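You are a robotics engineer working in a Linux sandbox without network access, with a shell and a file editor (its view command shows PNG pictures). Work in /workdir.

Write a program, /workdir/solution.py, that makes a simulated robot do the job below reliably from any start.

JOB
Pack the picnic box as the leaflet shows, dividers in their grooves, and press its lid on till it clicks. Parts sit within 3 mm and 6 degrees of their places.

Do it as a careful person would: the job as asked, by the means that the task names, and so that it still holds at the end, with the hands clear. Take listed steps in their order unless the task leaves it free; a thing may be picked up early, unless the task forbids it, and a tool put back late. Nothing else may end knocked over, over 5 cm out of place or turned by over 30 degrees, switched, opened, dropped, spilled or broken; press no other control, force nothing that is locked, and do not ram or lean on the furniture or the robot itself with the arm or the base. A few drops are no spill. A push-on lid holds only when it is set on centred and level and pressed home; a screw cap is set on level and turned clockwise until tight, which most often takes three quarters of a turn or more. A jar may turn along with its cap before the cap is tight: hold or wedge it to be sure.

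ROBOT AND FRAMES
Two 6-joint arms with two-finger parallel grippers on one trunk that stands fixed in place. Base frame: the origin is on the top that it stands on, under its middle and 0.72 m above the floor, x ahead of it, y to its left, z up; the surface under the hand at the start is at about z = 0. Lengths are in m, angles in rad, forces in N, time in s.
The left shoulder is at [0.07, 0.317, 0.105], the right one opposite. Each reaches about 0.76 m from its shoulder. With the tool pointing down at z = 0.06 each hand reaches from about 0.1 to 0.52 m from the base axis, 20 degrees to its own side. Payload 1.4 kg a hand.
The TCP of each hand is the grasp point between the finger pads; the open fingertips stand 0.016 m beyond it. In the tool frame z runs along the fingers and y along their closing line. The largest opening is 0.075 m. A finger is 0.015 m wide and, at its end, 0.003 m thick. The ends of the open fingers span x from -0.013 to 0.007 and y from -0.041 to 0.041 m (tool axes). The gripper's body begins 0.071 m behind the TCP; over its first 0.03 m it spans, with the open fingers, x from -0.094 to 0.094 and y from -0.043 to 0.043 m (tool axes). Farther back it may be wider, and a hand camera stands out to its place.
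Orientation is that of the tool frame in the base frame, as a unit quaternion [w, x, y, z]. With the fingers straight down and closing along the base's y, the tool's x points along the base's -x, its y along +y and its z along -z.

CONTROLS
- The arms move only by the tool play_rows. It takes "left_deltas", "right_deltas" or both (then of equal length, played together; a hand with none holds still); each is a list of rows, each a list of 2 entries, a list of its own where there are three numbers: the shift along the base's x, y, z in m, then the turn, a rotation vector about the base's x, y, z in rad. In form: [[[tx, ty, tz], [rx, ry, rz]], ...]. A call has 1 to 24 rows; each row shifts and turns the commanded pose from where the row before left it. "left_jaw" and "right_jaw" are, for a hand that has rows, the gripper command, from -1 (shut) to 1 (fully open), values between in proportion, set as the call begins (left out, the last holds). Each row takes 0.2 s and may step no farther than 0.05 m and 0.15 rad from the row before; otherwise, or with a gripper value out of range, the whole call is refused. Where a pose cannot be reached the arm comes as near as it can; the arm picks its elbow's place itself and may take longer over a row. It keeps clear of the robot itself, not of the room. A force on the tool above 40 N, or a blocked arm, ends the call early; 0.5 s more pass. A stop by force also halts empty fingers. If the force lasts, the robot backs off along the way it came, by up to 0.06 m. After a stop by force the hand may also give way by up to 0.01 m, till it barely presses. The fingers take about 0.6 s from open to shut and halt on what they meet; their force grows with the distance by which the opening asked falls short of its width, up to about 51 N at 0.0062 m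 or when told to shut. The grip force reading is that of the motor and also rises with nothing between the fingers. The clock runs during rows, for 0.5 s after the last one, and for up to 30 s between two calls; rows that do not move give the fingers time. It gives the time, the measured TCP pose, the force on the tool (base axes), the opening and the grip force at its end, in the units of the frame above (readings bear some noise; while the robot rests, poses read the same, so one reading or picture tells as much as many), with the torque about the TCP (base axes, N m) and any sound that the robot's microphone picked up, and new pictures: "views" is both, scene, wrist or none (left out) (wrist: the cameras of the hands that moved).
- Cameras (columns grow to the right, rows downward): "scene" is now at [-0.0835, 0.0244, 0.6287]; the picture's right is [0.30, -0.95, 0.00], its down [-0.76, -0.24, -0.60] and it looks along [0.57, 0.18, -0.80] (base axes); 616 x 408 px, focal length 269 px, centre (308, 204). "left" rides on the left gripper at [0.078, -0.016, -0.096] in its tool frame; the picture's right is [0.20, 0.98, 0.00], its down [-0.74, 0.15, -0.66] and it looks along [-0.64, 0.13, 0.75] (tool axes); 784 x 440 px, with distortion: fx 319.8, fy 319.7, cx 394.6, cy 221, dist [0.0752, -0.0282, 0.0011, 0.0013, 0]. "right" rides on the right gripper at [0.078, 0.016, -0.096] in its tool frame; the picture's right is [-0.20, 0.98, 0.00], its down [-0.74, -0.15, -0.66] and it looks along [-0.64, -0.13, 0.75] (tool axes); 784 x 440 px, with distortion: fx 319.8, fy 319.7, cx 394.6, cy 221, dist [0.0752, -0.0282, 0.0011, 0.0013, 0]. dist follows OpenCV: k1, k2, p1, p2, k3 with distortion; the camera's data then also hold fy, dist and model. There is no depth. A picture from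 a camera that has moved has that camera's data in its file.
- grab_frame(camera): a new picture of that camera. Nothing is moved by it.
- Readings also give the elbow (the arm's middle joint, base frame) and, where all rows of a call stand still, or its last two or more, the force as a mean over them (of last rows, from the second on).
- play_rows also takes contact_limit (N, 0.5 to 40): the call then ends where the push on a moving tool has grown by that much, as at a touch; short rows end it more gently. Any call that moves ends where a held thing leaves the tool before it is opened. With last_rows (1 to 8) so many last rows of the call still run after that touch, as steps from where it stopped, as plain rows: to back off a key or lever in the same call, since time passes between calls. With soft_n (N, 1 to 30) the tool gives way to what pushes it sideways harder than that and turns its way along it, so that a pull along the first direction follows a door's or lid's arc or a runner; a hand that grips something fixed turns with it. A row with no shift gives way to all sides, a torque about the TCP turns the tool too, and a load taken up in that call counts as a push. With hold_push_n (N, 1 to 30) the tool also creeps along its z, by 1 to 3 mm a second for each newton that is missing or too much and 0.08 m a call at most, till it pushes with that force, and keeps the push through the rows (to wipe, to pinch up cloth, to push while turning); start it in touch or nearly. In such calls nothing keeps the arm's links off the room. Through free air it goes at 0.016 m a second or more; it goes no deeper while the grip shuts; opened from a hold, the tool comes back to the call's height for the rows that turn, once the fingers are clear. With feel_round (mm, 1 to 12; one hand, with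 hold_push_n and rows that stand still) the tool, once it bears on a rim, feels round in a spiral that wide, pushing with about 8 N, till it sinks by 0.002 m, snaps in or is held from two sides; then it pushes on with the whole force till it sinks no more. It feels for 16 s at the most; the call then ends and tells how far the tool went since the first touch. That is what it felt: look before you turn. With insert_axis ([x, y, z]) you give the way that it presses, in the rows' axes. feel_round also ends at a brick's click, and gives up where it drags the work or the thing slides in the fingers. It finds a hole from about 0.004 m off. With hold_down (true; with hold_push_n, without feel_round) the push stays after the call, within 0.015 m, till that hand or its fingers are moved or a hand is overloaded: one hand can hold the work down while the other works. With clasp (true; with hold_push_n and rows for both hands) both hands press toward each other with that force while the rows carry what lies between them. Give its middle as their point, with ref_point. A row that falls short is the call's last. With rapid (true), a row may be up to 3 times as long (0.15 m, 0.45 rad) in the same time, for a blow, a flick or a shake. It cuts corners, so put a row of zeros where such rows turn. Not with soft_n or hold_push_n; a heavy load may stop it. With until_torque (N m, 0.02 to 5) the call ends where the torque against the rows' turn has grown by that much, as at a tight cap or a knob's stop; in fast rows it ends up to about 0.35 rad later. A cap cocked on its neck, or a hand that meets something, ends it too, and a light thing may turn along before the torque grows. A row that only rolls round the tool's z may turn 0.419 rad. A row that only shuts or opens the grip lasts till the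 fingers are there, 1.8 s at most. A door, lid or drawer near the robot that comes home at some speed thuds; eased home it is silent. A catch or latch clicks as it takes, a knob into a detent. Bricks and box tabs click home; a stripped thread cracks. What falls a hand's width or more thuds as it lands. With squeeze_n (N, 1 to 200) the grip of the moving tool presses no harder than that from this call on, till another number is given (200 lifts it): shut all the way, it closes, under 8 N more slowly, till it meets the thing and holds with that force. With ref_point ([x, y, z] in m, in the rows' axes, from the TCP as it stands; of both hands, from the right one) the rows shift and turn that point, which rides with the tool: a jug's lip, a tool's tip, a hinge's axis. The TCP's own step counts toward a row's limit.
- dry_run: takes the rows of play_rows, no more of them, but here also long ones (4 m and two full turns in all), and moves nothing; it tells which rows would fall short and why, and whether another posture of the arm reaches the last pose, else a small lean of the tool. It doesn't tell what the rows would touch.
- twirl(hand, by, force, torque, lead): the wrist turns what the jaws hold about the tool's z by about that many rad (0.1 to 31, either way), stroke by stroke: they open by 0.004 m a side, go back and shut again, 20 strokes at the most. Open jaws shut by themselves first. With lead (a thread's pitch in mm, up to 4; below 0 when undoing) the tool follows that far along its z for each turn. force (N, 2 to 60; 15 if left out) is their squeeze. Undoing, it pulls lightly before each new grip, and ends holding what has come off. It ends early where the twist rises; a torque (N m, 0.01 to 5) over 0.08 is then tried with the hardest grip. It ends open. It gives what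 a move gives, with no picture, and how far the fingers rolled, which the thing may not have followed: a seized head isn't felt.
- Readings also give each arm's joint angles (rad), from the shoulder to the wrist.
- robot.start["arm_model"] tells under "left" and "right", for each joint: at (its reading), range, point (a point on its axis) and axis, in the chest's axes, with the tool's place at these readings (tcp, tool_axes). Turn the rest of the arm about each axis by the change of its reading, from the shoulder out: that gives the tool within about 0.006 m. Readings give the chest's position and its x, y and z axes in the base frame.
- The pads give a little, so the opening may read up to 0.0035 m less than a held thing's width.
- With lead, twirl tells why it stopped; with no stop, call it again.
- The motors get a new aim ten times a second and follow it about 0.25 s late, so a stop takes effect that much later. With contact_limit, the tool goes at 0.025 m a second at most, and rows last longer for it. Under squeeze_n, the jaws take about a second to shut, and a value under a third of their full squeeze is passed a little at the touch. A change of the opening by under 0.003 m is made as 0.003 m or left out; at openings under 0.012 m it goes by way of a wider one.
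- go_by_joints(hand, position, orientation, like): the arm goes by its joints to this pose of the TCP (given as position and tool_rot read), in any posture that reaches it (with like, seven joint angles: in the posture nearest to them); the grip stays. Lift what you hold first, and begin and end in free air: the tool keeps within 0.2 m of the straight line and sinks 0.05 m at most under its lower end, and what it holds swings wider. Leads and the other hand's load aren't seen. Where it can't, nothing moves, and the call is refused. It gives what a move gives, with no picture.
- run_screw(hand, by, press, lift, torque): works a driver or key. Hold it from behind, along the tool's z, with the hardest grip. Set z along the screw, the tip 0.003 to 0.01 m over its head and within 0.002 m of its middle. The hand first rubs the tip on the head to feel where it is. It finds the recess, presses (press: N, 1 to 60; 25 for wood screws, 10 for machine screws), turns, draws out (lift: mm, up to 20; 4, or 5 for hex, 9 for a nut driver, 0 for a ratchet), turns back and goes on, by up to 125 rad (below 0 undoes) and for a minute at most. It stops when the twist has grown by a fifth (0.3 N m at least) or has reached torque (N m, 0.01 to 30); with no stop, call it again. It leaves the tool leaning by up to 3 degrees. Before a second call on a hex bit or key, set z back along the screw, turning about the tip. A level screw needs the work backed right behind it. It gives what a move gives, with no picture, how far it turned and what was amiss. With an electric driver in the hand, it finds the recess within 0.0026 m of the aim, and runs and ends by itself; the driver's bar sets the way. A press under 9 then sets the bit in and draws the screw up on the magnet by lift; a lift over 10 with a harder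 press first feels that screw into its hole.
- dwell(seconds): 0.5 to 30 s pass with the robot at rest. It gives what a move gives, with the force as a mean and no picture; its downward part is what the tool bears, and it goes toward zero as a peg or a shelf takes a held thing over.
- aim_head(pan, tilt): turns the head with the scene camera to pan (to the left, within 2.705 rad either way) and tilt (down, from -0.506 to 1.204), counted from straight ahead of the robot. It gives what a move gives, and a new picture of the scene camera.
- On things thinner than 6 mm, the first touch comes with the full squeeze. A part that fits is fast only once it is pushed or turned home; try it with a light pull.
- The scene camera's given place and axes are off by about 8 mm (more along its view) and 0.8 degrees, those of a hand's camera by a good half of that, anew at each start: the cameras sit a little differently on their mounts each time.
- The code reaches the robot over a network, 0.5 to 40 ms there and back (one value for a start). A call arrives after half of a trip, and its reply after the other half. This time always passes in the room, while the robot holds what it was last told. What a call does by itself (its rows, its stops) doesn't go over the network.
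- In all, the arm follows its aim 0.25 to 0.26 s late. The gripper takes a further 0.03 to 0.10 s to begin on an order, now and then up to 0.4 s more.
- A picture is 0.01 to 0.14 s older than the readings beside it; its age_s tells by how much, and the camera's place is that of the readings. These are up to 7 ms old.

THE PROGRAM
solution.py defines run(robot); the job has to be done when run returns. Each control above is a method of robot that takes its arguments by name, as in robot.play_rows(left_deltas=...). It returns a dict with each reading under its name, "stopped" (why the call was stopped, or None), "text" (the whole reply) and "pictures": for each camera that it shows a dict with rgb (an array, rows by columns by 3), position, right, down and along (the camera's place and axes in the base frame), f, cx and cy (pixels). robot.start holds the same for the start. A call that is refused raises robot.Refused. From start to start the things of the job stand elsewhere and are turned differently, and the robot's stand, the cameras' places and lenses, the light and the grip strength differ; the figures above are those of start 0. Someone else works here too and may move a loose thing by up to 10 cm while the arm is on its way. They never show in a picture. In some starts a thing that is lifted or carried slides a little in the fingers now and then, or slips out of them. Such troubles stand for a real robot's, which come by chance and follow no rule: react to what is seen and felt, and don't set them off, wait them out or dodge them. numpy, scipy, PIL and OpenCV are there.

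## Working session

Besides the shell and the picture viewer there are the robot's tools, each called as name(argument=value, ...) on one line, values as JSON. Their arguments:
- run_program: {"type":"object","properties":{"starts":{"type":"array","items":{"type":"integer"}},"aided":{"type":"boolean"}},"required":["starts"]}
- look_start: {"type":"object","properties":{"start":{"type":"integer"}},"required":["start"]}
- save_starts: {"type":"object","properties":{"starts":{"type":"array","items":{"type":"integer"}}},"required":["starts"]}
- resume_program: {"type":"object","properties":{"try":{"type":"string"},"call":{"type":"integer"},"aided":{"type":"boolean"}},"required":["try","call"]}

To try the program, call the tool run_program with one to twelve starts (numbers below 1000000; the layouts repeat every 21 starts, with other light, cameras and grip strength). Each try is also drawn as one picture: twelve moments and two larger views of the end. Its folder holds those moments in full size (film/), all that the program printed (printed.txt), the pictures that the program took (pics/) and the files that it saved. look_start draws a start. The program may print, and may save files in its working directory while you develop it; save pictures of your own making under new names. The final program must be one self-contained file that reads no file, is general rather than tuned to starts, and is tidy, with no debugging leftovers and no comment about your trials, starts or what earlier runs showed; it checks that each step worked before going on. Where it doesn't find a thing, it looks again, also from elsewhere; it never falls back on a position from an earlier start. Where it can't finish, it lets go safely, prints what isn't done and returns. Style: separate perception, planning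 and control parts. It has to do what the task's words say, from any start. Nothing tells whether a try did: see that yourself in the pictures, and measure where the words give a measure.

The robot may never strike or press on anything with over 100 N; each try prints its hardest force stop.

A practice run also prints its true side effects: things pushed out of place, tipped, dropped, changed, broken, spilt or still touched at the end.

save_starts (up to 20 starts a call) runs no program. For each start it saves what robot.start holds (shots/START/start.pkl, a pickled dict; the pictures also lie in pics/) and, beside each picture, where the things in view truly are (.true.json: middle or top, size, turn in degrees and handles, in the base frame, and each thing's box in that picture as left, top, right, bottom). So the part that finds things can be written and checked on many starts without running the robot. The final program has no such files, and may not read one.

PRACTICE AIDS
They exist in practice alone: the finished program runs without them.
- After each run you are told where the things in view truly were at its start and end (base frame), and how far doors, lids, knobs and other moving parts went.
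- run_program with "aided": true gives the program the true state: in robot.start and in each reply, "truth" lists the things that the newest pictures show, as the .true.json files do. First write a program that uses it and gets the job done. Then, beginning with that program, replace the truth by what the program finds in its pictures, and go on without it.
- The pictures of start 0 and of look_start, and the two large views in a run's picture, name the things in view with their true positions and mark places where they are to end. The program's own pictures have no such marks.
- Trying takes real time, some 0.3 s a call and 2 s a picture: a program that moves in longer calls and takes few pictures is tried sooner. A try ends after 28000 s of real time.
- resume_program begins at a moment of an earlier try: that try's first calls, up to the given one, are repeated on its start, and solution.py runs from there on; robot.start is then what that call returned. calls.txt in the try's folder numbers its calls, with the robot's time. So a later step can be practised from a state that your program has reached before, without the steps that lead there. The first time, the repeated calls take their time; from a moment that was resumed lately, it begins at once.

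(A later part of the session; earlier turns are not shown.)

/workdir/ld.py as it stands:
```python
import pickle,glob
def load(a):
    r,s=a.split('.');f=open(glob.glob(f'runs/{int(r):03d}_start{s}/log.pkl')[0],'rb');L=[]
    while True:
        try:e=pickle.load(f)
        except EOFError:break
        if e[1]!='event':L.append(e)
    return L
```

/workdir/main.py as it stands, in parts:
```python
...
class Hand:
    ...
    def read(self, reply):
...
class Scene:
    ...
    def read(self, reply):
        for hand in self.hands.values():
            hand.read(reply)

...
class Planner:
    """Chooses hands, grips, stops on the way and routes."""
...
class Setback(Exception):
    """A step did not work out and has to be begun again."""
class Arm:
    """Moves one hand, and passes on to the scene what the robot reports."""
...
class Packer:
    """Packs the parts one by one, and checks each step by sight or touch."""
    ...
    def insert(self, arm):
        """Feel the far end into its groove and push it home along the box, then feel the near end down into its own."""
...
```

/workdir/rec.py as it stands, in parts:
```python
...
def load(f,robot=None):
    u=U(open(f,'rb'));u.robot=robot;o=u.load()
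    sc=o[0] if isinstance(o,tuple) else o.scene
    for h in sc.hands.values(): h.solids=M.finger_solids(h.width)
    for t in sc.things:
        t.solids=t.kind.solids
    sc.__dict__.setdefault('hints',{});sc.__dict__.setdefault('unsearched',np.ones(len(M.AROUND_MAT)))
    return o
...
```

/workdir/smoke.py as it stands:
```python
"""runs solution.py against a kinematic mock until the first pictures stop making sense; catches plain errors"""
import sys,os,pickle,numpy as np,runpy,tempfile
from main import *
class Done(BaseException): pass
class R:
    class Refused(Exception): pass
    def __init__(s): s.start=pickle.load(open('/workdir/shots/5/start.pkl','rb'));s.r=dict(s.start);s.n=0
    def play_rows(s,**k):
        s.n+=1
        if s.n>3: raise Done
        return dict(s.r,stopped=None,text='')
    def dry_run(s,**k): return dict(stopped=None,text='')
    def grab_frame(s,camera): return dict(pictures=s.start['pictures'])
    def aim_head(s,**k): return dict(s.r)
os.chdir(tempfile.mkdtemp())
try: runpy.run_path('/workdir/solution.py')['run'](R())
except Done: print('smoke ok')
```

run_program(starts=[18,11])

```text
start 18: the program ran to its end; ended at 80 s after 281 calls; force stops 0; side effects: none; picture: runs/025_start18/film.png
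truly, at the start (base frame, m): seaweed rice roll middle [0.67, 0.65, 0.018], turned -149.0 degrees; long divider middle [0.297, 0.021, 0.026], turned -135.0 degrees; short divider middle [0.269, 0.049, 0.026], turned -135.0 degrees; sauce bottle middle [0.163, 0.071, 0.026], turned -135.0 degrees; seaweed rice roll middle [0.438, 0.725, 0.015], turned 77.0 degrees; seaweed rice roll middle [0.559, 0.53, 0.021], turned -16.0 degrees; seaweed rice roll middle [0.356, 0.593, 0.015], turned 151.0 degrees; fluted cup middle [0.389, 0.434, 0.017], turned -118.0 degrees; rice cake middle [0.129, 0.163, 0.022], turned 137.0 degrees; fluted cup middle [0.248, 0.378, 0.011], turned 148.0 degrees; rice cake middle [0.192, 0.443, 0.016], turned -87.0 degrees; omelette slice middle [0.108, 0.022, 0.015], turned 80.0 degrees; omelette slice middle [0.257, 0.104, 0.021], turned -3.0 degrees; snap lid middle [0.654, 0.463, 0.031], turned -135.0 degrees; flags drawer middle [0.437, -0.414, 0.042], slid to 0.0 (shut 0.0, open 0.22); cupcake middle [0.532, -0.409, 0.192]
truly, at the end (base frame, m): seaweed rice roll middle [0.67, 0.65, 0.018], turned -149.0 degrees; long divider middle [0.297, 0.021, 0.026], turned -135.0 degrees; short divider middle [0.269, 0.049, 0.026], turned -135.0 degrees; sauce bottle middle [0.163, 0.071, 0.026], turned -135.0 degrees; seaweed rice roll middle [0.438, 0.725, 0.015], turned 77.0 degrees; seaweed rice roll middle [0.559, 0.53, 0.021], turned -16.0 degrees; seaweed rice roll middle [0.356, 0.593, 0.015], turned 152.0 degrees; fluted cup middle [0.389, 0.434, 0.017], turned -118.0 degrees; rice cake middle [0.129, 0.163, 0.022], turned 137.0 degrees; fluted cup middle [0.248, 0.378, 0.011], turned 148.0 degrees; omelette slice middle [0.108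, 0.022, 0.015], turned 80.0 degrees; omelette slice middle [0.257, 0.104, 0.021], turned -3.0 degrees; snap lid middle [0.654, 0.463, 0.031], turned -135.0 degrees; flags drawer middle [0.437, -0.414, 0.042], slid to 0.0 (shut 0.0, open 0.22); cupcake middle [0.532, -0.409, 0.192]; candles drawer middle [0.437, -0.414, -0.098], slid to 0.0 (shut 0.0, open 0.22)
truly, parts that move: flags drawer slides from 0 (shut) to 220 (open) mm: 0 at the start, 0 to 0 on the way, 0 at the end; candles drawer slides from 0 (shut) to 220 (open) mm: 0 at the start, 0 to 0 on the way, 0 at the end

start 11: the program ran to its end; ended at 85 s after 281 calls; force stops 0; side effects: none; picture: runs/025_start11/film.png
truly, at the start (base frame, m): seaweed rice roll middle [0.648, 0.646, 0.021], turned -109.0 degrees; long divider middle [0.297, 0.021, 0.026], turned -135.0 degrees; short divider middle [0.269, 0.049, 0.026], turned -135.0 degrees; sauce bottle middle [0.239, 0.064, 0.026], turned 7.0 degrees; seaweed rice roll middle [0.549, 0.663, 0.015], turned -79.0 degrees; seaweed rice roll middle [0.554, 0.515, 0.021], turned -37.0 degrees; seaweed rice roll middle [0.412, 0.406, 0.021], turned -139.0 degrees; fluted cup middle [0.257, 0.483, 0.011], turned 107.0 degrees; rice cake middle [0.142, 0.237, 0.016], turned 121.0 degrees; fluted cup middle [0.222, 0.311, 0.015], turned -35.0 degrees; rice cake middle [0.103, 0.129, 0.022], turned -136.0 degrees; omelette slice middle [0.222, 0.148, 0.021], turned 73.0 degrees; omelette slice middle [0.18, 0.009, 0.021], turned 158.0 degrees; snap lid middle [0.679, 0.45, 0.031], turned -123.0 degrees; flags drawer middle [0.437, -0.414, 0.042], slid to 0.0 (shut 0.0, open 0.22); candles drawer middle [0.437, -0.414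, -0.098], slid to 0.0 (shut 0.0, open 0.22)
truly, at the end (base frame, m): seaweed rice roll middle [0.648, 0.646, 0.021], turned -109.0 degrees; long divider middle [0.297, 0.021, 0.026], turned -135.0 degrees; short divider middle [0.269, 0.049, 0.026], turned -135.0 degrees; sauce bottle middle [0.239, 0.064, 0.026], turned 7.0 degrees; seaweed rice roll middle [0.549, 0.663, 0.015], turned -79.0 degrees; seaweed rice roll middle [0.554, 0.515, 0.021], turned -37.0 degrees; seaweed rice roll middle [0.411, 0.407, 0.021], turned -149.0 degrees; rice cake middle [0.142, 0.237, 0.016], turned 121.0 degrees; fluted cup middle [0.222, 0.311, 0.015], turned -35.0 degrees; rice cake middle [0.103, 0.129, 0.022], turned -136.0 degrees; omelette slice middle [0.222, 0.148, 0.021], turned 73.0 degrees; omelette slice middle [0.18, 0.009, 0.021], turned 158.0 degrees; snap lid middle [0.679, 0.45, 0.031], turned -123.0 degrees; picnic lunch kit board middle [0.438, 0.297, 0.009], turned -135.0 degrees; picnic box middle [0.395, 0.239, 0.019], turned -135.0 degrees; flags drawer middle [0.437, -0.414, 0.042], slid to 0.0 (shut 0.0, open 0.22)
truly, parts that move: flags drawer slides from 0 (shut) to 220 (open) mm: 0 at the start, 0 to 0 on the way, 0 at the end; candles drawer slides from 0 (shut) to 220 (open) mm: 0 at the start, 0 to 0 on the way, 0 at the end
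```

```bash
cd /workdir; cat > a.py <<'E'
import pickle,numpy as np,cv2
o=pickle.load(open('runs/025_start18/exp.pkl','rb'))
cv2.imwrite('v/a.png',np.vstack([o[0][2][0][0],o[3][2][0][0]]))
for x in o[4:]: print(x[0],*['%.1f/%.1f%s@%.2f'%(y[0],y[1],'!'*y[2],y[3]) for y in x[1:4]])
E
python3 a.py
```

```text
s1 58.1/0.1@28.00 34.3/0.4@30.10 34.3/0.8@32.30
pos 72.1/0.1@33.20 32.5/2.0!@34.30 32.5/1.4@35.80
s3 57.4/0.0@36.70 30.8/8.2@39.00 29.7/4.7@41.20
pos2 36.7/0.1@42.10 31.5/2.0!@43.00 31.5/2.6@44.30
s1 57.4/0.0@45.20 33.9/1.2@47.50 33.9/0.7@49.70
pos 71.7/0.0@50.70 31.8/2.8!@51.70 31.8/2.3@53.10
s3 58.1/0.0@54.00 31.8/12.1@56.30 30.1/4.1@58.50
pos2 36.0/0.1@59.40 31.8/1.9!@60.50 31.8/1.7@61.80
s1 58.1/0.1@62.70 33.3/0.6@65.00 33.3/1.6@67.20
pos 72.4/0.1@68.20 32.5/2.2!@69.30 32.5/1.5@70.70
s3 57.7/0.0@71.60 31.5/11.7@73.90 30.1/4.7@76.10
pos2 37.1/0.1@76.80 31.1/3.0!@77.70 31.1/2.8@79.00
```

View /workdir/v/a.png

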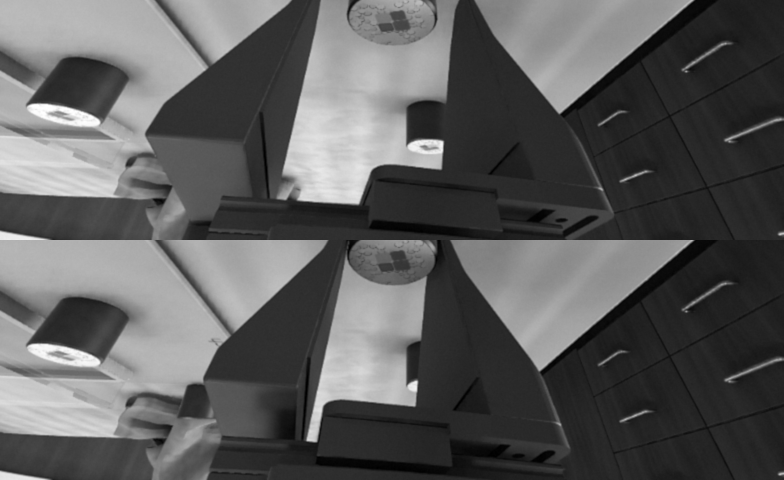

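```bash
cd /workdir; cat > a.py <<'E'
import pickle,numpy as np,cv2
for s in (18,11):
    o=pickle.load(open(f'runs/025_start{s}/exp.pkl','rb'))
    def gap(im):
        r=im[85:95].astype(float).mean(0);t=(r[375:385].mean()+45)/2
        l=380
        while r[l]>t:l-=1
        k=380
        while r[k]>t:k+=1
        return (k-(t-r[k])/(r[k-1]-r[k]))-(l+(t-r[l])/(r[l+1]-r[l]))
    g=[gap(x[2][0][0]) for x in o[:4]];w=[x[1][0] for x in o[:4]];p=np.polyfit(g,w,1);print(np.polyval(p,g)-w)
    for x in o[4:]: print(x[0],'%.1f/%.1f%s %.1fs'%(x[2][0],x[2][1],'!'*x[2][2],x[2][3]-x[1][3]),':',*['%.1f'%np.polyval(p,gap(f[0])) for f in x[4][:12]],'..','%.1f'%np.polyval(p,gap(x[4][-1][0])),'%.1f/%.1f'%x[3][:2])
E
python3 a.py
```

```text
[ 0.04543172 -0.11300995  0.08258128 -0.01500305]
s1 34.3/0.4 2.1s : 34.3 34.3 34.3 34.3 34.3 34.3 34.3 34.3 34.3 34.3 34.3 34.3 .. 34.3 34.3/0.8
pos 32.5/2.0! 1.1s : 32.7 32.7 32.7 32.7 32.7 32.7 32.7 32.7 32.7 32.7 32.7 32.7 .. 32.7 32.5/1.4
s3 30.8/8.2 2.3s : 31.8 30.9 30.7 30.3 30.2 30.1 30.1 30.1 30.1 30.1 30.1 30.1 .. 30.1 29.7/4.7
pos2 31.5/2.0! 0.9s : 31.7 31.7 31.7 31.7 31.8 31.8 31.7 31.7 31.7 31.8 .. 31.8 31.5/2.6
s1 33.9/1.2 2.3s : 33.9 33.9 33.9 33.9 33.9 33.9 33.9 33.9 33.9 33.9 33.9 33.9 .. 33.9 33.9/0.7
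pos 31.8/2.8! 1.0s : 32.3 32.2 32.3 32.2 32.2 32.3 32.3 32.3 32.2 32.3 32.2 32.3 .. 32.3 31.8/2.3
s3 31.8/12.1 2.3s : 33.0 32.0 31.1 30.8 30.4 30.4 30.2 30.2 30.2 30.2 30.2 30.3 .. 30.3 30.1/4.1
pos2 31.8/1.9! 1.1s : 32.2 32.2 32.3 32.3 32.3 32.3 32.3 32.3 32.3 32.3 .. 32.3 31.8/1.7
s1 33.3/0.6 2.3s : 33.5 33.5 33.5 33.5 33.5 33.5 33.5 33.5 33.5 33.5 33.4 33.5 .. 33.5 33.3/1.6
pos 32.5/2.2! 1.1s : 32.8 32.8 32.8 32.8 32.8 32.8 32.8 32.8 32.8 32.8 32.9 32.8 .. 32.8 32.5/1.5
s3 31.5/11.7 2.3s : 32.9 32.0 31.0 30.9 30.5 30.3 30.1 30.1 30.1 30.1 30.1 30.2 .. 30.2 30.1/4.7
pos2 31.1/3.0! 0.9s : 31.4 31.4 31.5 31.4 31.5 31.5 31.5 31.5 31.5 31.5 .. 31.5 31.1/2.8
[ 0.01870359 -0.00462069 -0.07405803  0.05997513]
s1 34.0/0.5 2.2s : 34.2 34.2 34.2 34.2 34.2 34.3 34.2 34.3 34.3 34.2 34.3 34.3 .. 34.2 34.0/0.7
pos 32.4/1.2! 1.2s : 32.5 32.5 32.6 32.6 32.6 32.5 32.6 32.6 32.6 32.5 32.6 32.6 .. 32.6 32.4/1.7
s3 31.6/10.4 2.3s : 32.7 31.4 30.9 30.5 30.4 30.4 30.4 30.4 30.4 30.4 30.4 30.4 .. 30.4 30.5/4.3
pos2 32.7/1.1! 1.1s : 32.8 32.8 32.7 32.7 32.7 32.7 32.7 32.7 32.8 32.7 .. 32.7 32.7/1.6
s1 32.4/3.5 2.2s : 32.7 32.4 32.2 32.2 32.2 32.1 32.2 32.2 32.2 32.2 32.1 32.1 .. 32.1 32.1/2.0
pos 32.1/2.0! 1.2s : 32.2 32.2 32.2 32.2 32.2 32.2 32.2 32.2 32.2 32.2 32.2 32.2 .. 32.2 32.1/2.4
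s3 30.2/4.4 2.3s : 30.7 30.3 30.1 30.1 30.1 30.1 30.2 30.2 30.2 30.2 30.2 30.2 .. 30.1 30.0/3.4
pos2 31.9/1.7! 0.9s : 31.9 32.0 31.9 31.9 31.9 32.0 31.9 32.0 32.0 32.0 .. 32.0 31.9/1.8
s1 32.9/0.9 2.3s : 33.1 33.0 33.0 33.1 33.1 33.1 33.1 33.1 33.1 33.1 33.1 33.1 .. 33.1 33.2/1.2
pos 31.6/2.0! 0.9s : 31.8 31.8 31.8 31.8 31.8 31.8 31.8 31.8 31.8 31.8 31.8 31.8 .. 31.8 31.6/2.4
s3 31.6/2.9 2.4s : 31.6 31.6 31.6 31.5 31.5 31.6 31.6 31.6 31.6 31.6 31.6 31.6 .. 31.6 31.6/2.3
pos2 32.7/1.4! 1.0s : 32.8 32.8 32.8 32.8 32.8 32.8 32.8 32.8 32.8 32.8 .. 32.8 32.7/1.5
```

```bash
cd /workdir; cat > solution.py <<'E'
import sys; sys.path.insert(0,'/workdir')
import rec, main as M, numpy as np, pickle
def run(robot):
    out=[];cur=[]
    pick=M.Packer.pick
    def pick2(pk,thing):
        cur[:]=[thing];return pick(pk,thing)
    M.Packer.pick=pick2
    def close(arm,width,squeeze):
        h=arm.hand.name;R=arm.robot;thing=cur[0]
        def go(w,n,**k):
            if w is not None: k[h+'_jaw']=2*w/.075-1
            r=R.play_rows(**{h+'_deltas':[[[0,0,0],[0,0,0]]]*n},**k)
            return (r[h+'_grip_width']*1e3,r[h+'_gripper_force'],bool(r['stopped']),r['clock'])
        for k in range(16):
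            t=width+(-.2,.3)[k%2]*1e-3+(.0004 if 'cake' in thing.kind.name else 0)
            a=go(width+.005+.0002*k,1,squeeze_n=200)
            a=go(t,1)
            b=go(0,1,squeeze_n=1)
            c=go(None,5) if k<10 else go(b[0]*1e-3+.0002,5,squeeze_n=200)
            out.append((thing.kind.name,id(thing),k,width*1e3,t*1e3,a,b,c));pickle.dump(out,open('exp.pkl','wb'))
        go(width+.012,2,squeeze_n=200)
        thing.packed=True
        raise M.Setback('x')
    M.Arm.close=close
    M.print=lambda *a:None
    M.Planner.next_part=lambda s: next((t for t in s.scene.parts if not t.packed),None)
    up=M.Packer.upcoming
    M.Packer.upcoming=lambda s: next((t for t in s.scene.parts if not t.packed and s.attempts[t]<3),None) if s.scene.box.sure else s.scene.box
    rec.run(robot,only=['roll','cake','omelette'],calls=700,limit=99)
E
python3 smoke.py
```

```text
smoke ok
```

run_program(starts=[5,10,11,14,18,7], aided=true)

```text
start 5: the program ran to its end; ended at 784 s after 676 calls; force stops 0; side effects: picnic cake1 broken; picnic cake2 broken; picnic egg1 broken; picnic egg2 broken; picture: runs/026_start5/film.png
truly, at the start (base frame, m): seaweed rice roll middle [0.221, 0.355, 0.021], turned 28.0 degrees; long divider middle [0.445, -0.325, 0.026], turned -90.0 degrees; short divider middle [0.405, -0.325, 0.026], turned -90.0 degrees; sauce bottle middle [0.498, -0.394, 0.026], turned -116.0 degrees; seaweed rice roll middle [0.184, 0.224, 0.018], turned 80.0 degrees; seaweed rice roll middle [0.255, 0.21, 0.021], turned -90.0 degrees; seaweed rice roll middle [0.141, 0.006, 0.015], turned -156.0 degrees; fluted cup middle [0.092, 0.073, 0.011], turned 175.0 degrees; rice cake middle [0.214, -0.232, 0.022], turned -10.0 degrees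; fluted cup middle [0.105, -0.114, 0.011], turned -135.0 degrees; rice cake middle [0.219, -0.304, 0.022], turned -40.0 degrees; omelette slice middle [0.331, -0.309, 0.021], turned 21.0 degrees; omelette slice middle [0.315, -0.445, 0.018], turned 162.0 degrees; snap lid middle [0.385, 0.24, 0.031], turned -90.0 degrees; picnic box middle [0.36, -0.102, 0.019], turned -90.0 degrees; picnic lunch kit board middle [0.35, -0.03, 0.009], turned -90.0 degrees
truly, at the end (base frame, m): seaweed rice roll middle [0.222, 0.354, 0.021], turned 21.0 degrees; long divider middle [0.445, -0.325, 0.026], turned -90.0 degrees; short divider middle [0.405, -0.325, 0.026], turned -90.0 degrees; sauce bottle middle [0.498, -0.394, 0.026], turned -116.0 degrees; seaweed rice roll middle [0.182, 0.227, 0.018], turned 87.0 degrees; seaweed rice roll middle [0.255, 0.21, 0.021], turned -90.0 degrees; seaweed rice roll middle [0.142, 0.006, 0.015], turned -160.0 degrees; fluted cup middle [0.092, 0.073, 0.011], turned 175.0 degrees; rice cake middle [0.214, -0.233, 0.022], turned -9.0 degrees; fluted cup middle [0.105, -0.114, 0.011], turned -135.0 degrees; rice cake middle [0.219, -0.304, 0.022], turned -39.0 degrees; omelette slice middle [0.331, -0.309, 0.021], turned 20.0 degrees; omelette slice middle [0.372, -0.476, 0.015], turned 172.0 degrees; snap lid middle [0.385, 0.24, 0.031], turned -90.0 degrees; teal class t-shirt middle [0.303, 0.534, 0.032], its own corners (two of the hem, then the upper outer ends) [[0.224, 0.53, 0.001], [0.296, 0.538, 0.001], [0.352, 0.436, 0.001], [0.248, 0.611, 0.001]], the middle of its top edge [0.387, 0.512, 0.005], 21% lying open; picnic box middle [0.36, -0.102, 0.019], turned -90.0 degrees

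start 10: the program ran to its end; ended at 758 s after 662 calls; force stops 0; side effects: picnic roll2 broken; picnic cake1 broken; picture: runs/026_start10/film.png
truly, at the start (base frame, m): seaweed rice roll middle [0.208, 0.358, 0.021], turned -87.0 degrees; long divider middle [0.445, -0.325, 0.026], turned -90.0 degrees; short divider middle [0.405, -0.325, 0.026], turned -90.0 degrees; sauce bottle middle [0.373, -0.33, 0.026], turned 13.0 degrees; seaweed rice roll middle [0.333, 0.386, 0.018], turned 147.0 degrees; seaweed rice roll middle [0.229, 0.207, 0.021], turned 67.0 degrees; seaweed rice roll middle [0.232, 0.145, 0.021], turned -179.0 degrees; fluted cup middle [0.114, -0.012, 0.011], turned -86.0 degrees; rice cake middle [0.184, -0.192, 0.016], turned 41.0 degrees; fluted cup middle [0.152, -0.095, 0.011], turned 103.0 degrees; rice cake middle [0.277, -0.42, 0.022], turned -154.0 degrees; omelette slice middle [0.301, -0.264, 0.021], turned -52.0 degrees; omelette slice middle [0.315, -0.325, 0.021], turned -90.0 degrees; snap lid middle [0.385, 0.24, 0.031], turned -90.0 degrees; picnic box middle [0.36, -0.102, 0.019], turned -90.0 degrees; picnic lunch kit board middle [0.35, -0.03, 0.009], turned -90.0 degrees
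truly, at the end (base frame, m): seaweed rice roll middle [0.207, 0.358, 0.021], turned -88.0 degrees; long divider middle [0.445, -0.325, 0.026], turned -90.0 degrees; short divider middle [0.405, -0.325, 0.026], turned -90.0 degrees; sauce bottle middle [0.373, -0.33, 0.026], turned 13.0 degrees; seaweed rice roll middle [0.333, 0.387, 0.018], turned 153.0 degrees; seaweed rice roll middle [0.229, 0.207, 0.021], turned 68.0 degrees; seaweed rice roll middle [0.232, 0.146, 0.021], turned 179.0 degrees; fluted cup middle [0.114, -0.012, 0.011], turned -86.0 degrees; rice cake middle [0.184, -0.192, 0.016], turned 40.0 degrees; fluted cup middle [0.152, -0.095, 0.011], turned 103.0 degrees; rice cake middle [0.276, -0.42, 0.022], turned -154.0 degrees; omelette slice middle [0.301, -0.264, 0.021], turned -52.0 degrees; omelette slice middle [0.315, -0.325, 0.021], turned -90.0 degrees; snap lid middle [0.385, 0.24, 0.031], turned -90.0 degrees; teal class t-shirt middle [0.303, 0.534, 0.032], its own corners (two of the hem, then the upper outer ends) [[0.224, 0.53, 0.001], [0.296, 0.538, 0.001], [0.352, 0.436, 0.001], [0.248, 0.611, 0.001]], the middle of its top edge [0.387, 0.512, 0.005], 21% lying open; picnic box middle [0.36, -0.102, 0.019], turned -90.0 degrees

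start 11: the program ran to its end; ended at 718 s after 625 calls; force stops 0; side effects: picnic roll1 broken; picnic roll2 broken; picnic egg2 broken; picture: runs/026_start11/film.png
truly, at the start (base frame, m): seaweed rice roll middle [0.648, 0.646, 0.021], turned -109.0 degrees; long divider middle [0.297, 0.021, 0.026], turned -135.0 degrees; short divider middle [0.269, 0.049, 0.026], turned -135.0 degrees; sauce bottle middle [0.239, 0.064, 0.026], turned 7.0 degrees; seaweed rice roll middle [0.549, 0.663, 0.015], turned -79.0 degrees; seaweed rice roll middle [0.554, 0.515, 0.021], turned -37.0 degrees; seaweed rice roll middle [0.412, 0.406, 0.021], turned -139.0 degrees; fluted cup middle [0.257, 0.483, 0.011], turned 107.0 degrees; rice cake middle [0.142, 0.237, 0.016], turned 121.0 degrees; fluted cup middle [0.222, 0.311, 0.015], turned -35.0 degrees; rice cake middle [0.103, 0.129, 0.022], turned -136.0 degrees; omelette slice middle [0.222, 0.148, 0.021], turned 73.0 degrees; omelette slice middle [0.18, 0.009, 0.021], turned 158.0 degrees; snap lid middle [0.679, 0.45, 0.031], turned -123.0 degrees; flags drawer middle [0.437, -0.414, 0.042], slid to 0.0 (shut 0.0, open 0.22); candles drawer middle [0.437, -0.414, -0.098], slid to 0.0 (shut 0.0, open 0.22)
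truly, at the end (base frame, m): long divider middle [0.297, 0.021, 0.026], turned -135.0 degrees; short divider middle [0.269, 0.049, 0.026], turned -135.0 degrees; sauce bottle middle [0.239, 0.064, 0.026], turned 7.0 degrees; seaweed rice roll middle [0.548, 0.664, 0.015], turned -85.0 degrees; seaweed rice roll middle [0.413, 0.406, 0.021], turned -150.0 degrees; fluted cup middle [0.257, 0.483, 0.011], turned 107.0 degrees; rice cake middle [0.143, 0.237, 0.016], turned 119.0 degrees; fluted cup middle [0.221, 0.312, 0.015], turned -34.0 degrees; rice cake middle [0.102, 0.129, 0.022], turned -135.0 degrees; omelette slice middle [0.222, 0.148, 0.021], turned 74.0 degrees; omelette slice middle [0.18, 0.01, 0.021], turned 159.0 degrees; snap lid middle [0.679, 0.45, 0.031], turned -123.0 degrees; flags drawer middle [0.437, -0.414, 0.042], slid to 0.0 (shut 0.0, open 0.22); picnic box middle [0.395, 0.239, 0.019], turned -135.0 degrees; picnic lunch kit board middle [0.438, 0.297, 0.009], turned -135.0 degrees; cake plate middle [0.556, -0.433, 0.176], turned -45.0 degrees
truly, parts that move: flags drawer slides from 0 (shut) to 220 (open) mm: 0 at the start, 0 to 0 on the way, 0 at the end; candles drawer slides from 0 (shut) to 220 (open) mm: 0 at the start, 0 to 0 on the way, 0 at the end

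start 14: the program ran to its end; ended at 737 s after 646 calls; force stops 0; side effects: picnic roll4 broken; picnic cake1 broken; picnic egg2 broken; picture: runs/026_start14/film.png
truly, at the start (base frame, m): long divider middle [0.297, 0.021, 0.026], turned -135.0 degrees; short divider middle [0.269, 0.049, 0.026], turned -135.0 degrees; sauce bottle middle [0.163, 0.071, 0.026], turned -135.0 degrees; seaweed rice roll middle [0.639, 0.64, 0.021], turned -82.0 degrees; seaweed rice roll middle [0.541, 0.534, 0.021], turned -135.0 degrees; seaweed rice roll middle [0.395, 0.447, 0.021], turned -108.0 degrees; fluted cup middle [0.324, 0.386, 0.017], turned 139.0 degrees; rice cake middle [0.188, 0.286, 0.016], turned -16.0 degrees; fluted cup middle [0.261, 0.346, 0.015], turned -66.0 degrees; rice cake middle [0.105, 0.151, 0.022], turned -165.0 degrees; omelette slice middle [0.162, -0.001, 0.019], turned 73.0 degrees; omelette slice middle [0.238, 0.116, 0.021], turned 90.0 degrees; snap lid middle [0.654, 0.463, 0.031], turned -135.0 degrees; flags drawer middle [0.437, -0.414, 0.042], slid to 0.0 (shut 0.0, open 0.22); candles drawer middle [0.437, -0.414, -0.098], slid to 0.0 (shut 0.0, open 0.22); picnic lunch kit board middle [0.438, 0.297, 0.009], turned -135.0 degrees
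truly, at the end (base frame, m): long divider middle [0.297, 0.021, 0.026], turned -135.0 degrees; short divider middle [0.269, 0.05, 0.026], turned -135.0 degrees; sauce bottle middle [0.163, 0.071, 0.026], turned -135.0 degrees; seaweed rice roll middle [0.394, 0.448, 0.021], turned -102.0 degrees; fluted cup middle [0.324, 0.386, 0.017], turned 139.0 degrees; rice cake middle [0.188, 0.286, 0.016], turned -16.0 degrees; fluted cup middle [0.26, 0.347, 0.015], turned -66.0 degrees; rice cake middle [0.105, 0.151, 0.022], turned -164.0 degrees; omelette slice middle [0.162, -0.003, 0.019], turned 71.0 degrees; omelette slice middle [0.238, 0.116, 0.021], turned 90.0 degrees; snap lid middle [0.654, 0.463, 0.031], turned -135.0 degrees; picnic box middle [0.395, 0.239, 0.019], turned -135.0 degrees; flags drawer middle [0.437, -0.414, 0.042], slid to 0.0 (shut 0.0, open 0.22); picnic lunch kit board middle [0.438, 0.297, 0.009], turned -135.0 degrees; candles drawer middle [0.437, -0.414, -0.098], slid to 0.0 (shut 0.0, open 0.22); moulds drawer middle [0.437, -0.414, -0.238], slid to 0.0 (shut 0.0, open 0.22)
truly, parts that move: flags drawer slides from 0 (shut) to 220 (open) mm: 0 at the start, 0 to 0 on the way, 0 at the end; candles drawer slides from 0 (shut) to 220 (open) mm: 0 at the start, 0 to 0 on the way, 0 at the end; moulds drawer slides from 0 (shut) to 220 (open) mm: 0 at the start, 0 to 0 on the way, 0 at the end

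start 18: the program ran to its end; ended at 670 s after 584 calls; force stops 0; side effects: picnic roll4 broken; picnic cake1 broken; picnic cake2 broken; picture: runs/026_start18/film.png
truly, at the start (base frame, m): seaweed rice roll middle [0.67, 0.65, 0.018], turned -149.0 degrees; long divider middle [0.297, 0.021, 0.026], turned -135.0 degrees; short divider middle [0.269, 0.049, 0.026], turned -135.0 degrees; sauce bottle middle [0.163, 0.071, 0.026], turned -135.0 degrees; seaweed rice roll middle [0.438, 0.725, 0.015], turned 77.0 degrees; seaweed rice roll middle [0.559, 0.53, 0.021], turned -16.0 degrees; seaweed rice roll middle [0.356, 0.593, 0.015], turned 151.0 degrees; fluted cup middle [0.389, 0.434, 0.017], turned -118.0 degrees; rice cake middle [0.129, 0.163, 0.022], turned 137.0 degrees; fluted cup middle [0.248, 0.378, 0.011], turned 148.0 degrees; rice cake middle [0.192, 0.443, 0.016], turned -87.0 degrees; omelette slice middle [0.108, 0.022, 0.015], turned 80.0 degrees; omelette slice middle [0.257, 0.104, 0.021], turned -3.0 degrees; snap lid middle [0.654, 0.463, 0.031], turned -135.0 degrees; flags drawer middle [0.437, -0.414, 0.042], slid to 0.0 (shut 0.0, open 0.22); cupcake middle [0.532, -0.409, 0.192]
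truly, at the end (base frame, m): long divider middle [0.297, 0.021, 0.026], turned -135.0 degrees; short divider middle [0.269, 0.049, 0.026], turned -135.0 degrees; sauce bottle middle [0.163, 0.071, 0.026], turned -135.0 degrees; fluted cup middle [0.389, 0.434, 0.017], turned -118.0 degrees; rice cake middle [0.129, 0.163, 0.022], turned 137.0 degrees; fluted cup middle [0.248, 0.378, 0.011], turned 148.0 degrees; omelette slice middle [0.108, 0.022, 0.015], turned 81.0 degrees; omelette slice middle [0.257, 0.103, 0.021], turned -3.0 degrees; snap lid middle [0.654, 0.463, 0.031], turned -135.0 degrees; flags drawer middle [0.437, -0.414, 0.042], slid to 0.0 (shut 0.0, open 0.22); picnic box middle [0.395, 0.239, 0.019], turned -135.0 degrees; picnic lunch kit board middle [0.438, 0.297, 0.009], turned -135.0 degrees; cupcake middle [0.532, -0.409, 0.192]; candles drawer middle [0.437, -0.414, -0.098], slid to 0.0 (shut 0.0, open 0.22); cake plate middle [0.556, -0.433, 0.176], turned -45.0 degrees; moulds drawer middle [0.437, -0.414, -0.238], slid to 0.0 (shut 0.0, open 0.22)
truly, parts that move: flags drawer slides from 0 (shut) to 220 (open) mm: 0 at the start, 0 to 0 on the way, 0 at the end; candles drawer slides from 0 (shut) to 220 (open) mm: 0 at the start, 0 to 0 on the way, 0 at the end; moulds drawer slides from 0 (shut) to 220 (open) mm: 0 at the start, 0 to 0 on the way, 0 at the end

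start 7: the program ran to its end; ended at 679 s after 622 calls; force stops 0; side effects: none; picture: runs/026_start7/film.png
truly, at the start (base frame, m): seaweed rice roll middle [0.558, 0.562, 0.021], turned -145.0 degrees; long divider middle [0.297, 0.021, 0.026], turned -135.0 degrees; short divider middle [0.269, 0.049, 0.026], turned -135.0 degrees; sauce bottle middle [0.19, 0.052, 0.026], turned 36.0 degrees; seaweed rice roll middle [0.571, 0.706, 0.015], turned 57.0 degrees; seaweed rice roll middle [0.48, 0.596, 0.015], turned -46.0 degrees; seaweed rice roll middle [0.498, 0.464, 0.021], turned 176.0 degrees; fluted cup middle [0.368, 0.416, 0.017], turned -28.0 degrees; rice cake middle [0.298, 0.364, 0.022], turned -118.0 degrees; fluted cup middle [0.105, 0.15, 0.017], turned 77.0 degrees; rice cake middle [0.164, 0.375, 0.016], turned 145.0 degrees; omelette slice middle [0.249, 0.102, 0.021], turned 78.0 degrees; omelette slice middle [0.352, 0.011, 0.021], turned -116.0 degrees; snap lid middle [0.684, 0.481, 0.031], turned -33.0 degrees; flags drawer middle [0.437, -0.414, 0.042], slid to 0.0 (shut 0.0, open 0.22); candles drawer middle [0.437, -0.414, -0.098], slid to 0.0 (shut 0.0, open 0.22)
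truly, at the end (base frame, m): long divider middle [0.297, 0.021, 0.026], turned -135.0 degrees; short divider middle [0.269, 0.049, 0.026], turned -135.0 degrees; sauce bottle middle [0.19, 0.052, 0.026], turned 36.0 degrees; seaweed rice roll middle [0.571, 0.706, 0.015], turned 59.0 degrees; fluted cup middle [0.368, 0.416, 0.017], turned -28.0 degrees; rice cake middle [0.298, 0.364, 0.022], turned -118.0 degrees; fluted cup middle [0.105, 0.15, 0.017], turned 76.0 degrees; rice cake middle [0.165, 0.376, 0.016], turned 144.0 degrees; omelette slice middle [0.25, 0.102, 0.021], turned 79.0 degrees; omelette slice middle [0.352, 0.01, 0.021], turned -116.0 degrees; snap lid middle [0.684, 0.481, 0.031], turned -33.0 degrees; picnic box middle [0.395, 0.239, 0.019], turned -135.0 degrees; flags drawer middle [0.437, -0.414, 0.042], slid to 0.0 (shut 0.0, open 0.22); picnic lunch kit board middle [0.438, 0.297, 0.009], turned -135.0 degrees; cupcake middle [0.532, -0.409, 0.192]; candles drawer middle [0.437, -0.414, -0.098], slid to 0.0 (shut 0.0, open 0.22)
truly, parts that move: flags drawer slides from 0 (shut) to 220 (open) mm: 0 at the start, 0 to 0 on the way, 0 at the end; candles drawer slides from 0 (shut) to 220 (open) mm: 0 at the start, 0 to 0 on the way, 0 at the end
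```

```bash
cd /workdir; cat > a.py <<'E'
import pickle,glob,numpy as np,itertools,sys
for s in sys.argv[1:]:
    o=pickle.load(open(f'runs/026_start{s}/exp.pkl','rb'));print('start',s)
    for k,g in itertools.groupby(o,key=lambda x:x[:2]):
        g=list(g);W=g[0][3]
        d=[W-min(x[6][0],x[7][0]) for x in g]
        if max(d)<7.8 and not any(x[5][2] or x[6][2] or x[7][2] for x in g): print(k[0][:6],'ok',np.round(np.sort(d)[[0,8,-2,-1]],1),end='; ');continue
        print('\n',k[0][:6],':',' '.join('%s%s%.1f/%.1f%s%s'%('| '*(x[2]==10),'[pre %.1f/%.1f!]'%x[5][:2]*x[5][2],x[6][0],x[6][1],'!'*x[6][2],'>%.1f/%.1f%s'%(x[7][0],x[7][1],'!'*x[7][2]) if abs(x[7][0]-x[6][0])>.9 or x[7][2] else '') for x in g))
E
python3 a.py 5 10 11 14 18 7
```

```text
start 5
roll ok [2.7 3.9 5.1 5.1]; roll ok [3.  3.6 5.1 5.6]; roll ok [0.4 3.3 5.1 5.1]; 
 pink c : 22.9/17.5>20.9/5.1 23.5/1.4 24.6/1.3 23.8/0.8 22.9/3.9 24.6/0.8 24.1/0.9 24.1/1.0 23.5/1.3 23.8/1.1 | 22.6/3.3 23.8/1.8 22.9/5.0 23.8/1.5 22.6/2.8 24.6/1.0

 green  : 23.5/5.9>19.1/5.1 23.2/1.0>20.0/4.2 23.2/0.4 23.2/0.2 23.5/1.1>20.0/4.1 23.2/0.5 23.5/0.8>20.0/3.8 23.2/0.2 23.2/1.2>18.6/5.6 22.0/1.4 | 23.2/1.6 23.2/0.6 21.5/1.7 21.2/7.7>20.0/3.4 23.2/0.2 21.2/2.2

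 omelet : 38.6/2.3 38.9/1.6 33.6/6.9>27.8/11.4 28.4/19.7>26.7/5.2 31.9/1.2 31.3/1.0 29.6/1.8 29.9/0.9 28.1/3.4 30.2/1.1 | 32.5/1.0 29.9/2.3 31.9/0.8 30.2/1.9 29.6/1.7 29.9/1.6

 omelet : 38.3/1.7 37.1/2.5 38.3/1.6 33.3/2.2>32.2/5.3 36.5/1.4 36.5/1.0 37.7/0.4>33.1/3.4 33.9/2.0 38.0/0.5>34.2/3.4 38.3/0.6>33.6/3.7 | 33.6/2.9 34.5/2.6 37.7/0.8 34.5/2.5 34.2/3.0 31.6/6.8
start 10

 roll : 32.2/2.0 32.7/0.9 30.6/3.2 31.3/2.6 30.6/3.4 27.8/6.3 31.7/0.0 31.7/0.8 32.0/1.0 32.2/0.5 | 30.6/18.8 29.0/0.7 29.2/1.4 29.4/1.3 28.5/1.6 29.0/2.2
roll ok [2.2 3.8 5.2 5.4]; roll ok [2.2 4.3 6.4 6.6]; roll ok [3.1 3.6 5.2 5.7]; 
 pink c : 26.2/1.5 26.5/1.3 26.7/1.3 26.9/1.6 24.4/4.1 26.7/0.9 21.9/17.4>17.0/22.1 20.9/1.2 20.2/1.9 20.5/1.8 | 20.7/1.4 20.9/1.3 20.2/1.8 20.5/1.6 20.7/1.4 20.9/0.9
green  ok [2.  3.3 4.7 5. ]; omelet ok [0.1 3.3 5.4 5.6]; omelet ok [0.1 3.1 5.4 5.6]; start 11

 roll : 31.3/3.2 31.3/2.4 27.8/6.7>25.4/5.2 29.7/0.4 29.2/2.6 30.2/1.3 28.6/1.4 30.0/1.6 30.0/1.3 29.4/2.2 | 28.9/2.1 29.4/0.8 28.6/2.3 29.7/0.9 28.9/1.3 29.4/1.8

 roll : 35.6/0.9 32.1/1.9 28.1/6.9 32.1/0.7 32.1/1.2 32.4/1.1 31.9/2.8 33.2/2.1 31.9/2.5 32.9/2.5 | 32.4/2.8 30.8/1.9 33.2/1.5 32.4/1.8 32.9/2.1 32.4/2.3

 roll : 35.4/1.1 33.5/1.3 30.8/3.4 31.1/1.7 35.4/1.1 32.7/1.7 29.2/10.5>24.0/3.2 27.8/1.5 30.0/0.8 29.4/2.3 | 30.0/2.5 29.4/2.5 28.9/2.6 30.0/1.7 27.5/2.8 27.8/2.2
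roll ok [2.  3.9 5.  5.3]; pink c ok [2.5 3.1 3.6 5. ]; green  ok [2.5 3.1 3.6 5. ]; 
 omelet : 38.1/1.5 36.7/2.9 38.1/1.3 34.3/10.8>31.1/6.7 37.0/1.6 36.2/1.4 38.3/0.8>34.3/2.4 34.8/2.3 38.1/0.7 36.2/1.2 | 38.3/0.8 34.3/2.1 34.3/2.6 38.3/1.3 38.3/0.1 34.3/2.7
omelet ok [0.1 3.3 4.9 5.2]; start 14
roll ok [1.9 3.4 4.9 5.2]; roll ok [0.4 4.3 5.2 5.5]; 
 roll : 31.5/2.8 32.7/1.8 31.8/2.4 31.5/2.6 29.7/16.1>23.7/11.4 25.8/3.2 29.1/0.8>25.5/3.2 26.7/1.5 29.1/1.2>25.5/3.1 27.6/1.3 | 27.0/1.7 27.3/2.1 28.5/0.6 27.6/0.7 28.8/0.5 28.8/1.2
roll ok [2.2 3.7 5.8 7.3]; 
 pink c : 26.7/1.8 27.0/1.2 26.4/1.5 26.7/1.4 26.1/1.6 26.4/0.7 21.3/13.5 26.1/0.9 26.4/0.6>23.1/3.9 23.1/1.7>20.7/5.3 | 22.2/3.3 23.4/1.5 24.0/0.9 24.0/1.2 23.4/2.0 24.6/1.0
green  ok [2.2 3.1 4.3 4.6]; omelet ok [2.9 3.8 5.6 7.7]; 
 omelet : 38.4/1.0 38.7/0.7 38.1/2.5! 34.8/5.3>31.8/1.0 33.9/2.8 36.3/1.1 34.2/2.2 33.9/2.3 34.2/2.6 34.2/2.7 | 33.9/2.3 34.5/2.1 37.8/0.8 36.0/1.4 33.9/2.5 36.0/0.5
start 18
roll ok [2.2 4.3 5.4 7.1]; 
 roll : 30.8/3.3 31.1/3.6 31.5/2.0 31.1/2.8 31.8/1.8 28.3/7.2>23.1/9.0 27.3/1.1 27.3/0.9 25.9/2.9 26.2/1.4 | 26.2/0.8 26.6/0.9 26.6/0.9 26.9/0.8 26.2/1.2 26.2/1.5
roll ok [1.1 3.6 5.4 5.7]; 
 pink c : 26.6/1.6 26.9/1.3 26.2/2.0 26.6/1.4 26.2/2.4 21.7/7.2 23.8/5.0 24.5/10.4>23.1/2.7 26.2/0.9>25.2/1.1 22.4/5.9 | 26.2/0.8 22.0/6.0 25.9/0.6 23.8/3.3 21.0/11.8>19.6/8.2 24.8/1.0

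 green  : 26.2/1.9 26.6/1.7 25.2/2.6 26.6/1.7 25.9/1.9 27.3/1.1 26.6/1.4 26.9/0.8 24.5/4.1 27.6/1.1 | 22.4/20.1>20.6/7.7 25.2/1.4 22.4/4.2 20.6/1.6 19.2/16.0 20.6/2.3
omelet ok [0.6 3.7 5.5 5.5]; omelet ok [2.3 3.7 5.8 5.8]; start 7
roll ok [2.3 3.8 5.4 5.4]; roll ok [2.3 3.4 5.4 5.8]; roll ok [2.7 3.4 5.4 5.4]; roll ok [1.1 3.4 5.  5.4]; pink c ok [2.5 3.3 4.8 4.8]; green  ok [2.1 3.3 3.7 4.1]; omelet ok [0.5 3.6 4.4 5.5]; omelet ok [3.2 4.  5.5 5.5]; 
```

```bash
cd /workdir; cat > e.py <<'E'
import pickle,glob,numpy as np,itertools
from collections import Counter
N=[];P=Counter();O=Counter()
for f in sorted(glob.glob('runs/026_*/exp.pkl')):
    o=pickle.load(open(f,'rb'))
    for k,g in itertools.groupby(o,key=lambda x:x[:2]):
        g=list(g)
        for x in g:
            a,b,c=x[5:];d=a[0]-min(b[0],c[0]);N.append((round(b[3]-a[3],1),d))
            if d>7.9: print(k[0][:5],'%.1f dt %.2f  %.1f/%.1f > %.1f/%.1f'%(a[0],b[3]-a[3],a[0]-b[0],b[1],a[0]-c[0],c[1]),end=' | ');break
print()
N=np.array(N)
for t in np.unique(N[:,0]): print(t,(N[:,0]==t).sum(),np.percentile(N[N[:,0]==t,1],[0,10,50,90,100]).round(1))
from ld import *
for s in (5,10,11,14,18,7):
    L=load(f'26.{s}');L=[l for l in L if l[1]=='play_rows']
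    for p,l in zip(L,L[1:]):
        kw=l[2];h='left' if 'left_deltas' in kw else 'right'
        if len(kw[h+'_deltas'])==1 and h+'_jaw' in kw and 'squeeze_n' not in kw: P[round(l[3]['clock']-p[3]['clock'],1)]+=1;O[round((kw[h+'_jaw']+1)*37.5-l[3][h+'_grip_width']*1e3,0)]+=1
print(sorted(P.items()),sorted(O.items()))
E
python3 e.py
```

```text
roll 35.9 dt 1.50  8.1/6.3 > 8.3/5.1 | pink  29.7 dt 1.60  7.8/17.4 > 12.7/22.1 | roll 35.4 dt 1.60  7.6/6.7 > 10.0/5.2 | roll 35.9 dt 1.50  7.8/6.9 > 8.1/4.3 | roll 35.6 dt 1.60  6.4/10.5 > 11.6/3.2 | omele 42.1 dt 1.80  7.8/10.8 > 11.0/6.7 | roll 35.4 dt 1.50  5.7/16.1 > 11.7/11.4 | pink  29.4 dt 1.60  8.1/13.5 > 7.5/5.1 | omele 42.0 dt 1.20  7.2/5.3 > 10.2/1.0 | roll 36.0 dt 1.20  7.7/7.2 > 12.9/9.0 | pink  30.1 dt 1.50  8.4/7.2 > 8.4/5.3 | green 29.7 dt 1.60  7.3/20.1 > 9.1/7.7 | pink  29.9 dt 1.50  7.0/17.5 > 9.0/5.1 | green 29.6 dt 1.20  6.1/5.9 > 10.5/5.1 | omele 41.8 dt 1.50  8.2/6.9 > 14.0/11.4 | omele 42.3 dt 1.60  9.0/2.2 > 10.1/5.3 | 
0.7 43 [0.  0.  3.5 3.9 3.9]
0.8 7 [0.  0.  0.  3.8 3.9]
0.9 233 [0.8 2.8 3.6 3.9 4.7]
1.0 90 [0.6 2.7 3.6 3.9 4.6]
1.1 29 [3.5 3.5 3.9 5.1 5.8]
1.2 48 [ 3.5  3.6  4.1  5.4 12.9]
1.3 16 [3.5 3.7 4.1 5.2 7. ]
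1.4 44 [3.9 4.5 5.1 5.4 7.5]
1.5 33 [ 4.5  4.6  5.3  8.4 14. ]
1.6 10 [ 4.6  5.6  8.6 11.7 12.7]
1.7 4 [1.5 2.5 5.  5.5 5.6]
1.8 1 [11. 11. 11. 11. 11.]
[(0.7, 169), (0.8, 32), (0.9, 380), (1.0, 130), (1.1, 13), (1.2, 2), (1.3, 3), (5.5, 6), (5.6, 1)] [(np.float64(-1.0), 18), (np.float64(-0.0), 693), (np.float64(1.0), 25)]
```

```bash
cd /workdir; python3 - <<'E'
s=open('solution.py').read()
a=s.index("        for k in range(16):");b=s.index("        go(width+.012,2")
s=s[:a]+'''        n=len({x[1] for x in out});touch=width-.0014
        for k in range(24):
            if n%3==1:
                a=go(width+.004+.0002*k,1,squeeze_n=200);t=touch-(.0008,.0011,.0014)[k%3]
                b=go(t,1);c=go(None,2);m='P3'
            else:
                a=go(width+.009+.00017*k,1,squeeze_n=200);m=('P1','P2','P1','P4')[k%4];t=width-.0044 if m=='P2' else 0
                b=go(t,1,squeeze_n=2 if m=='P4' else 1)
                c=go(b[0]*1e-3+.0002,2,squeeze_n=200)
            out.append((thing.kind.name,id(thing),k,width*1e3,t*1e3,a,b,c,m));pickle.dump(out,open('exp.pkl','wb'))
'''+s[b:]
open('solution.py','w').write(s.replace('calls=700','calls=800'))
E
python3 smoke.py
```

```text
smoke ok
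```

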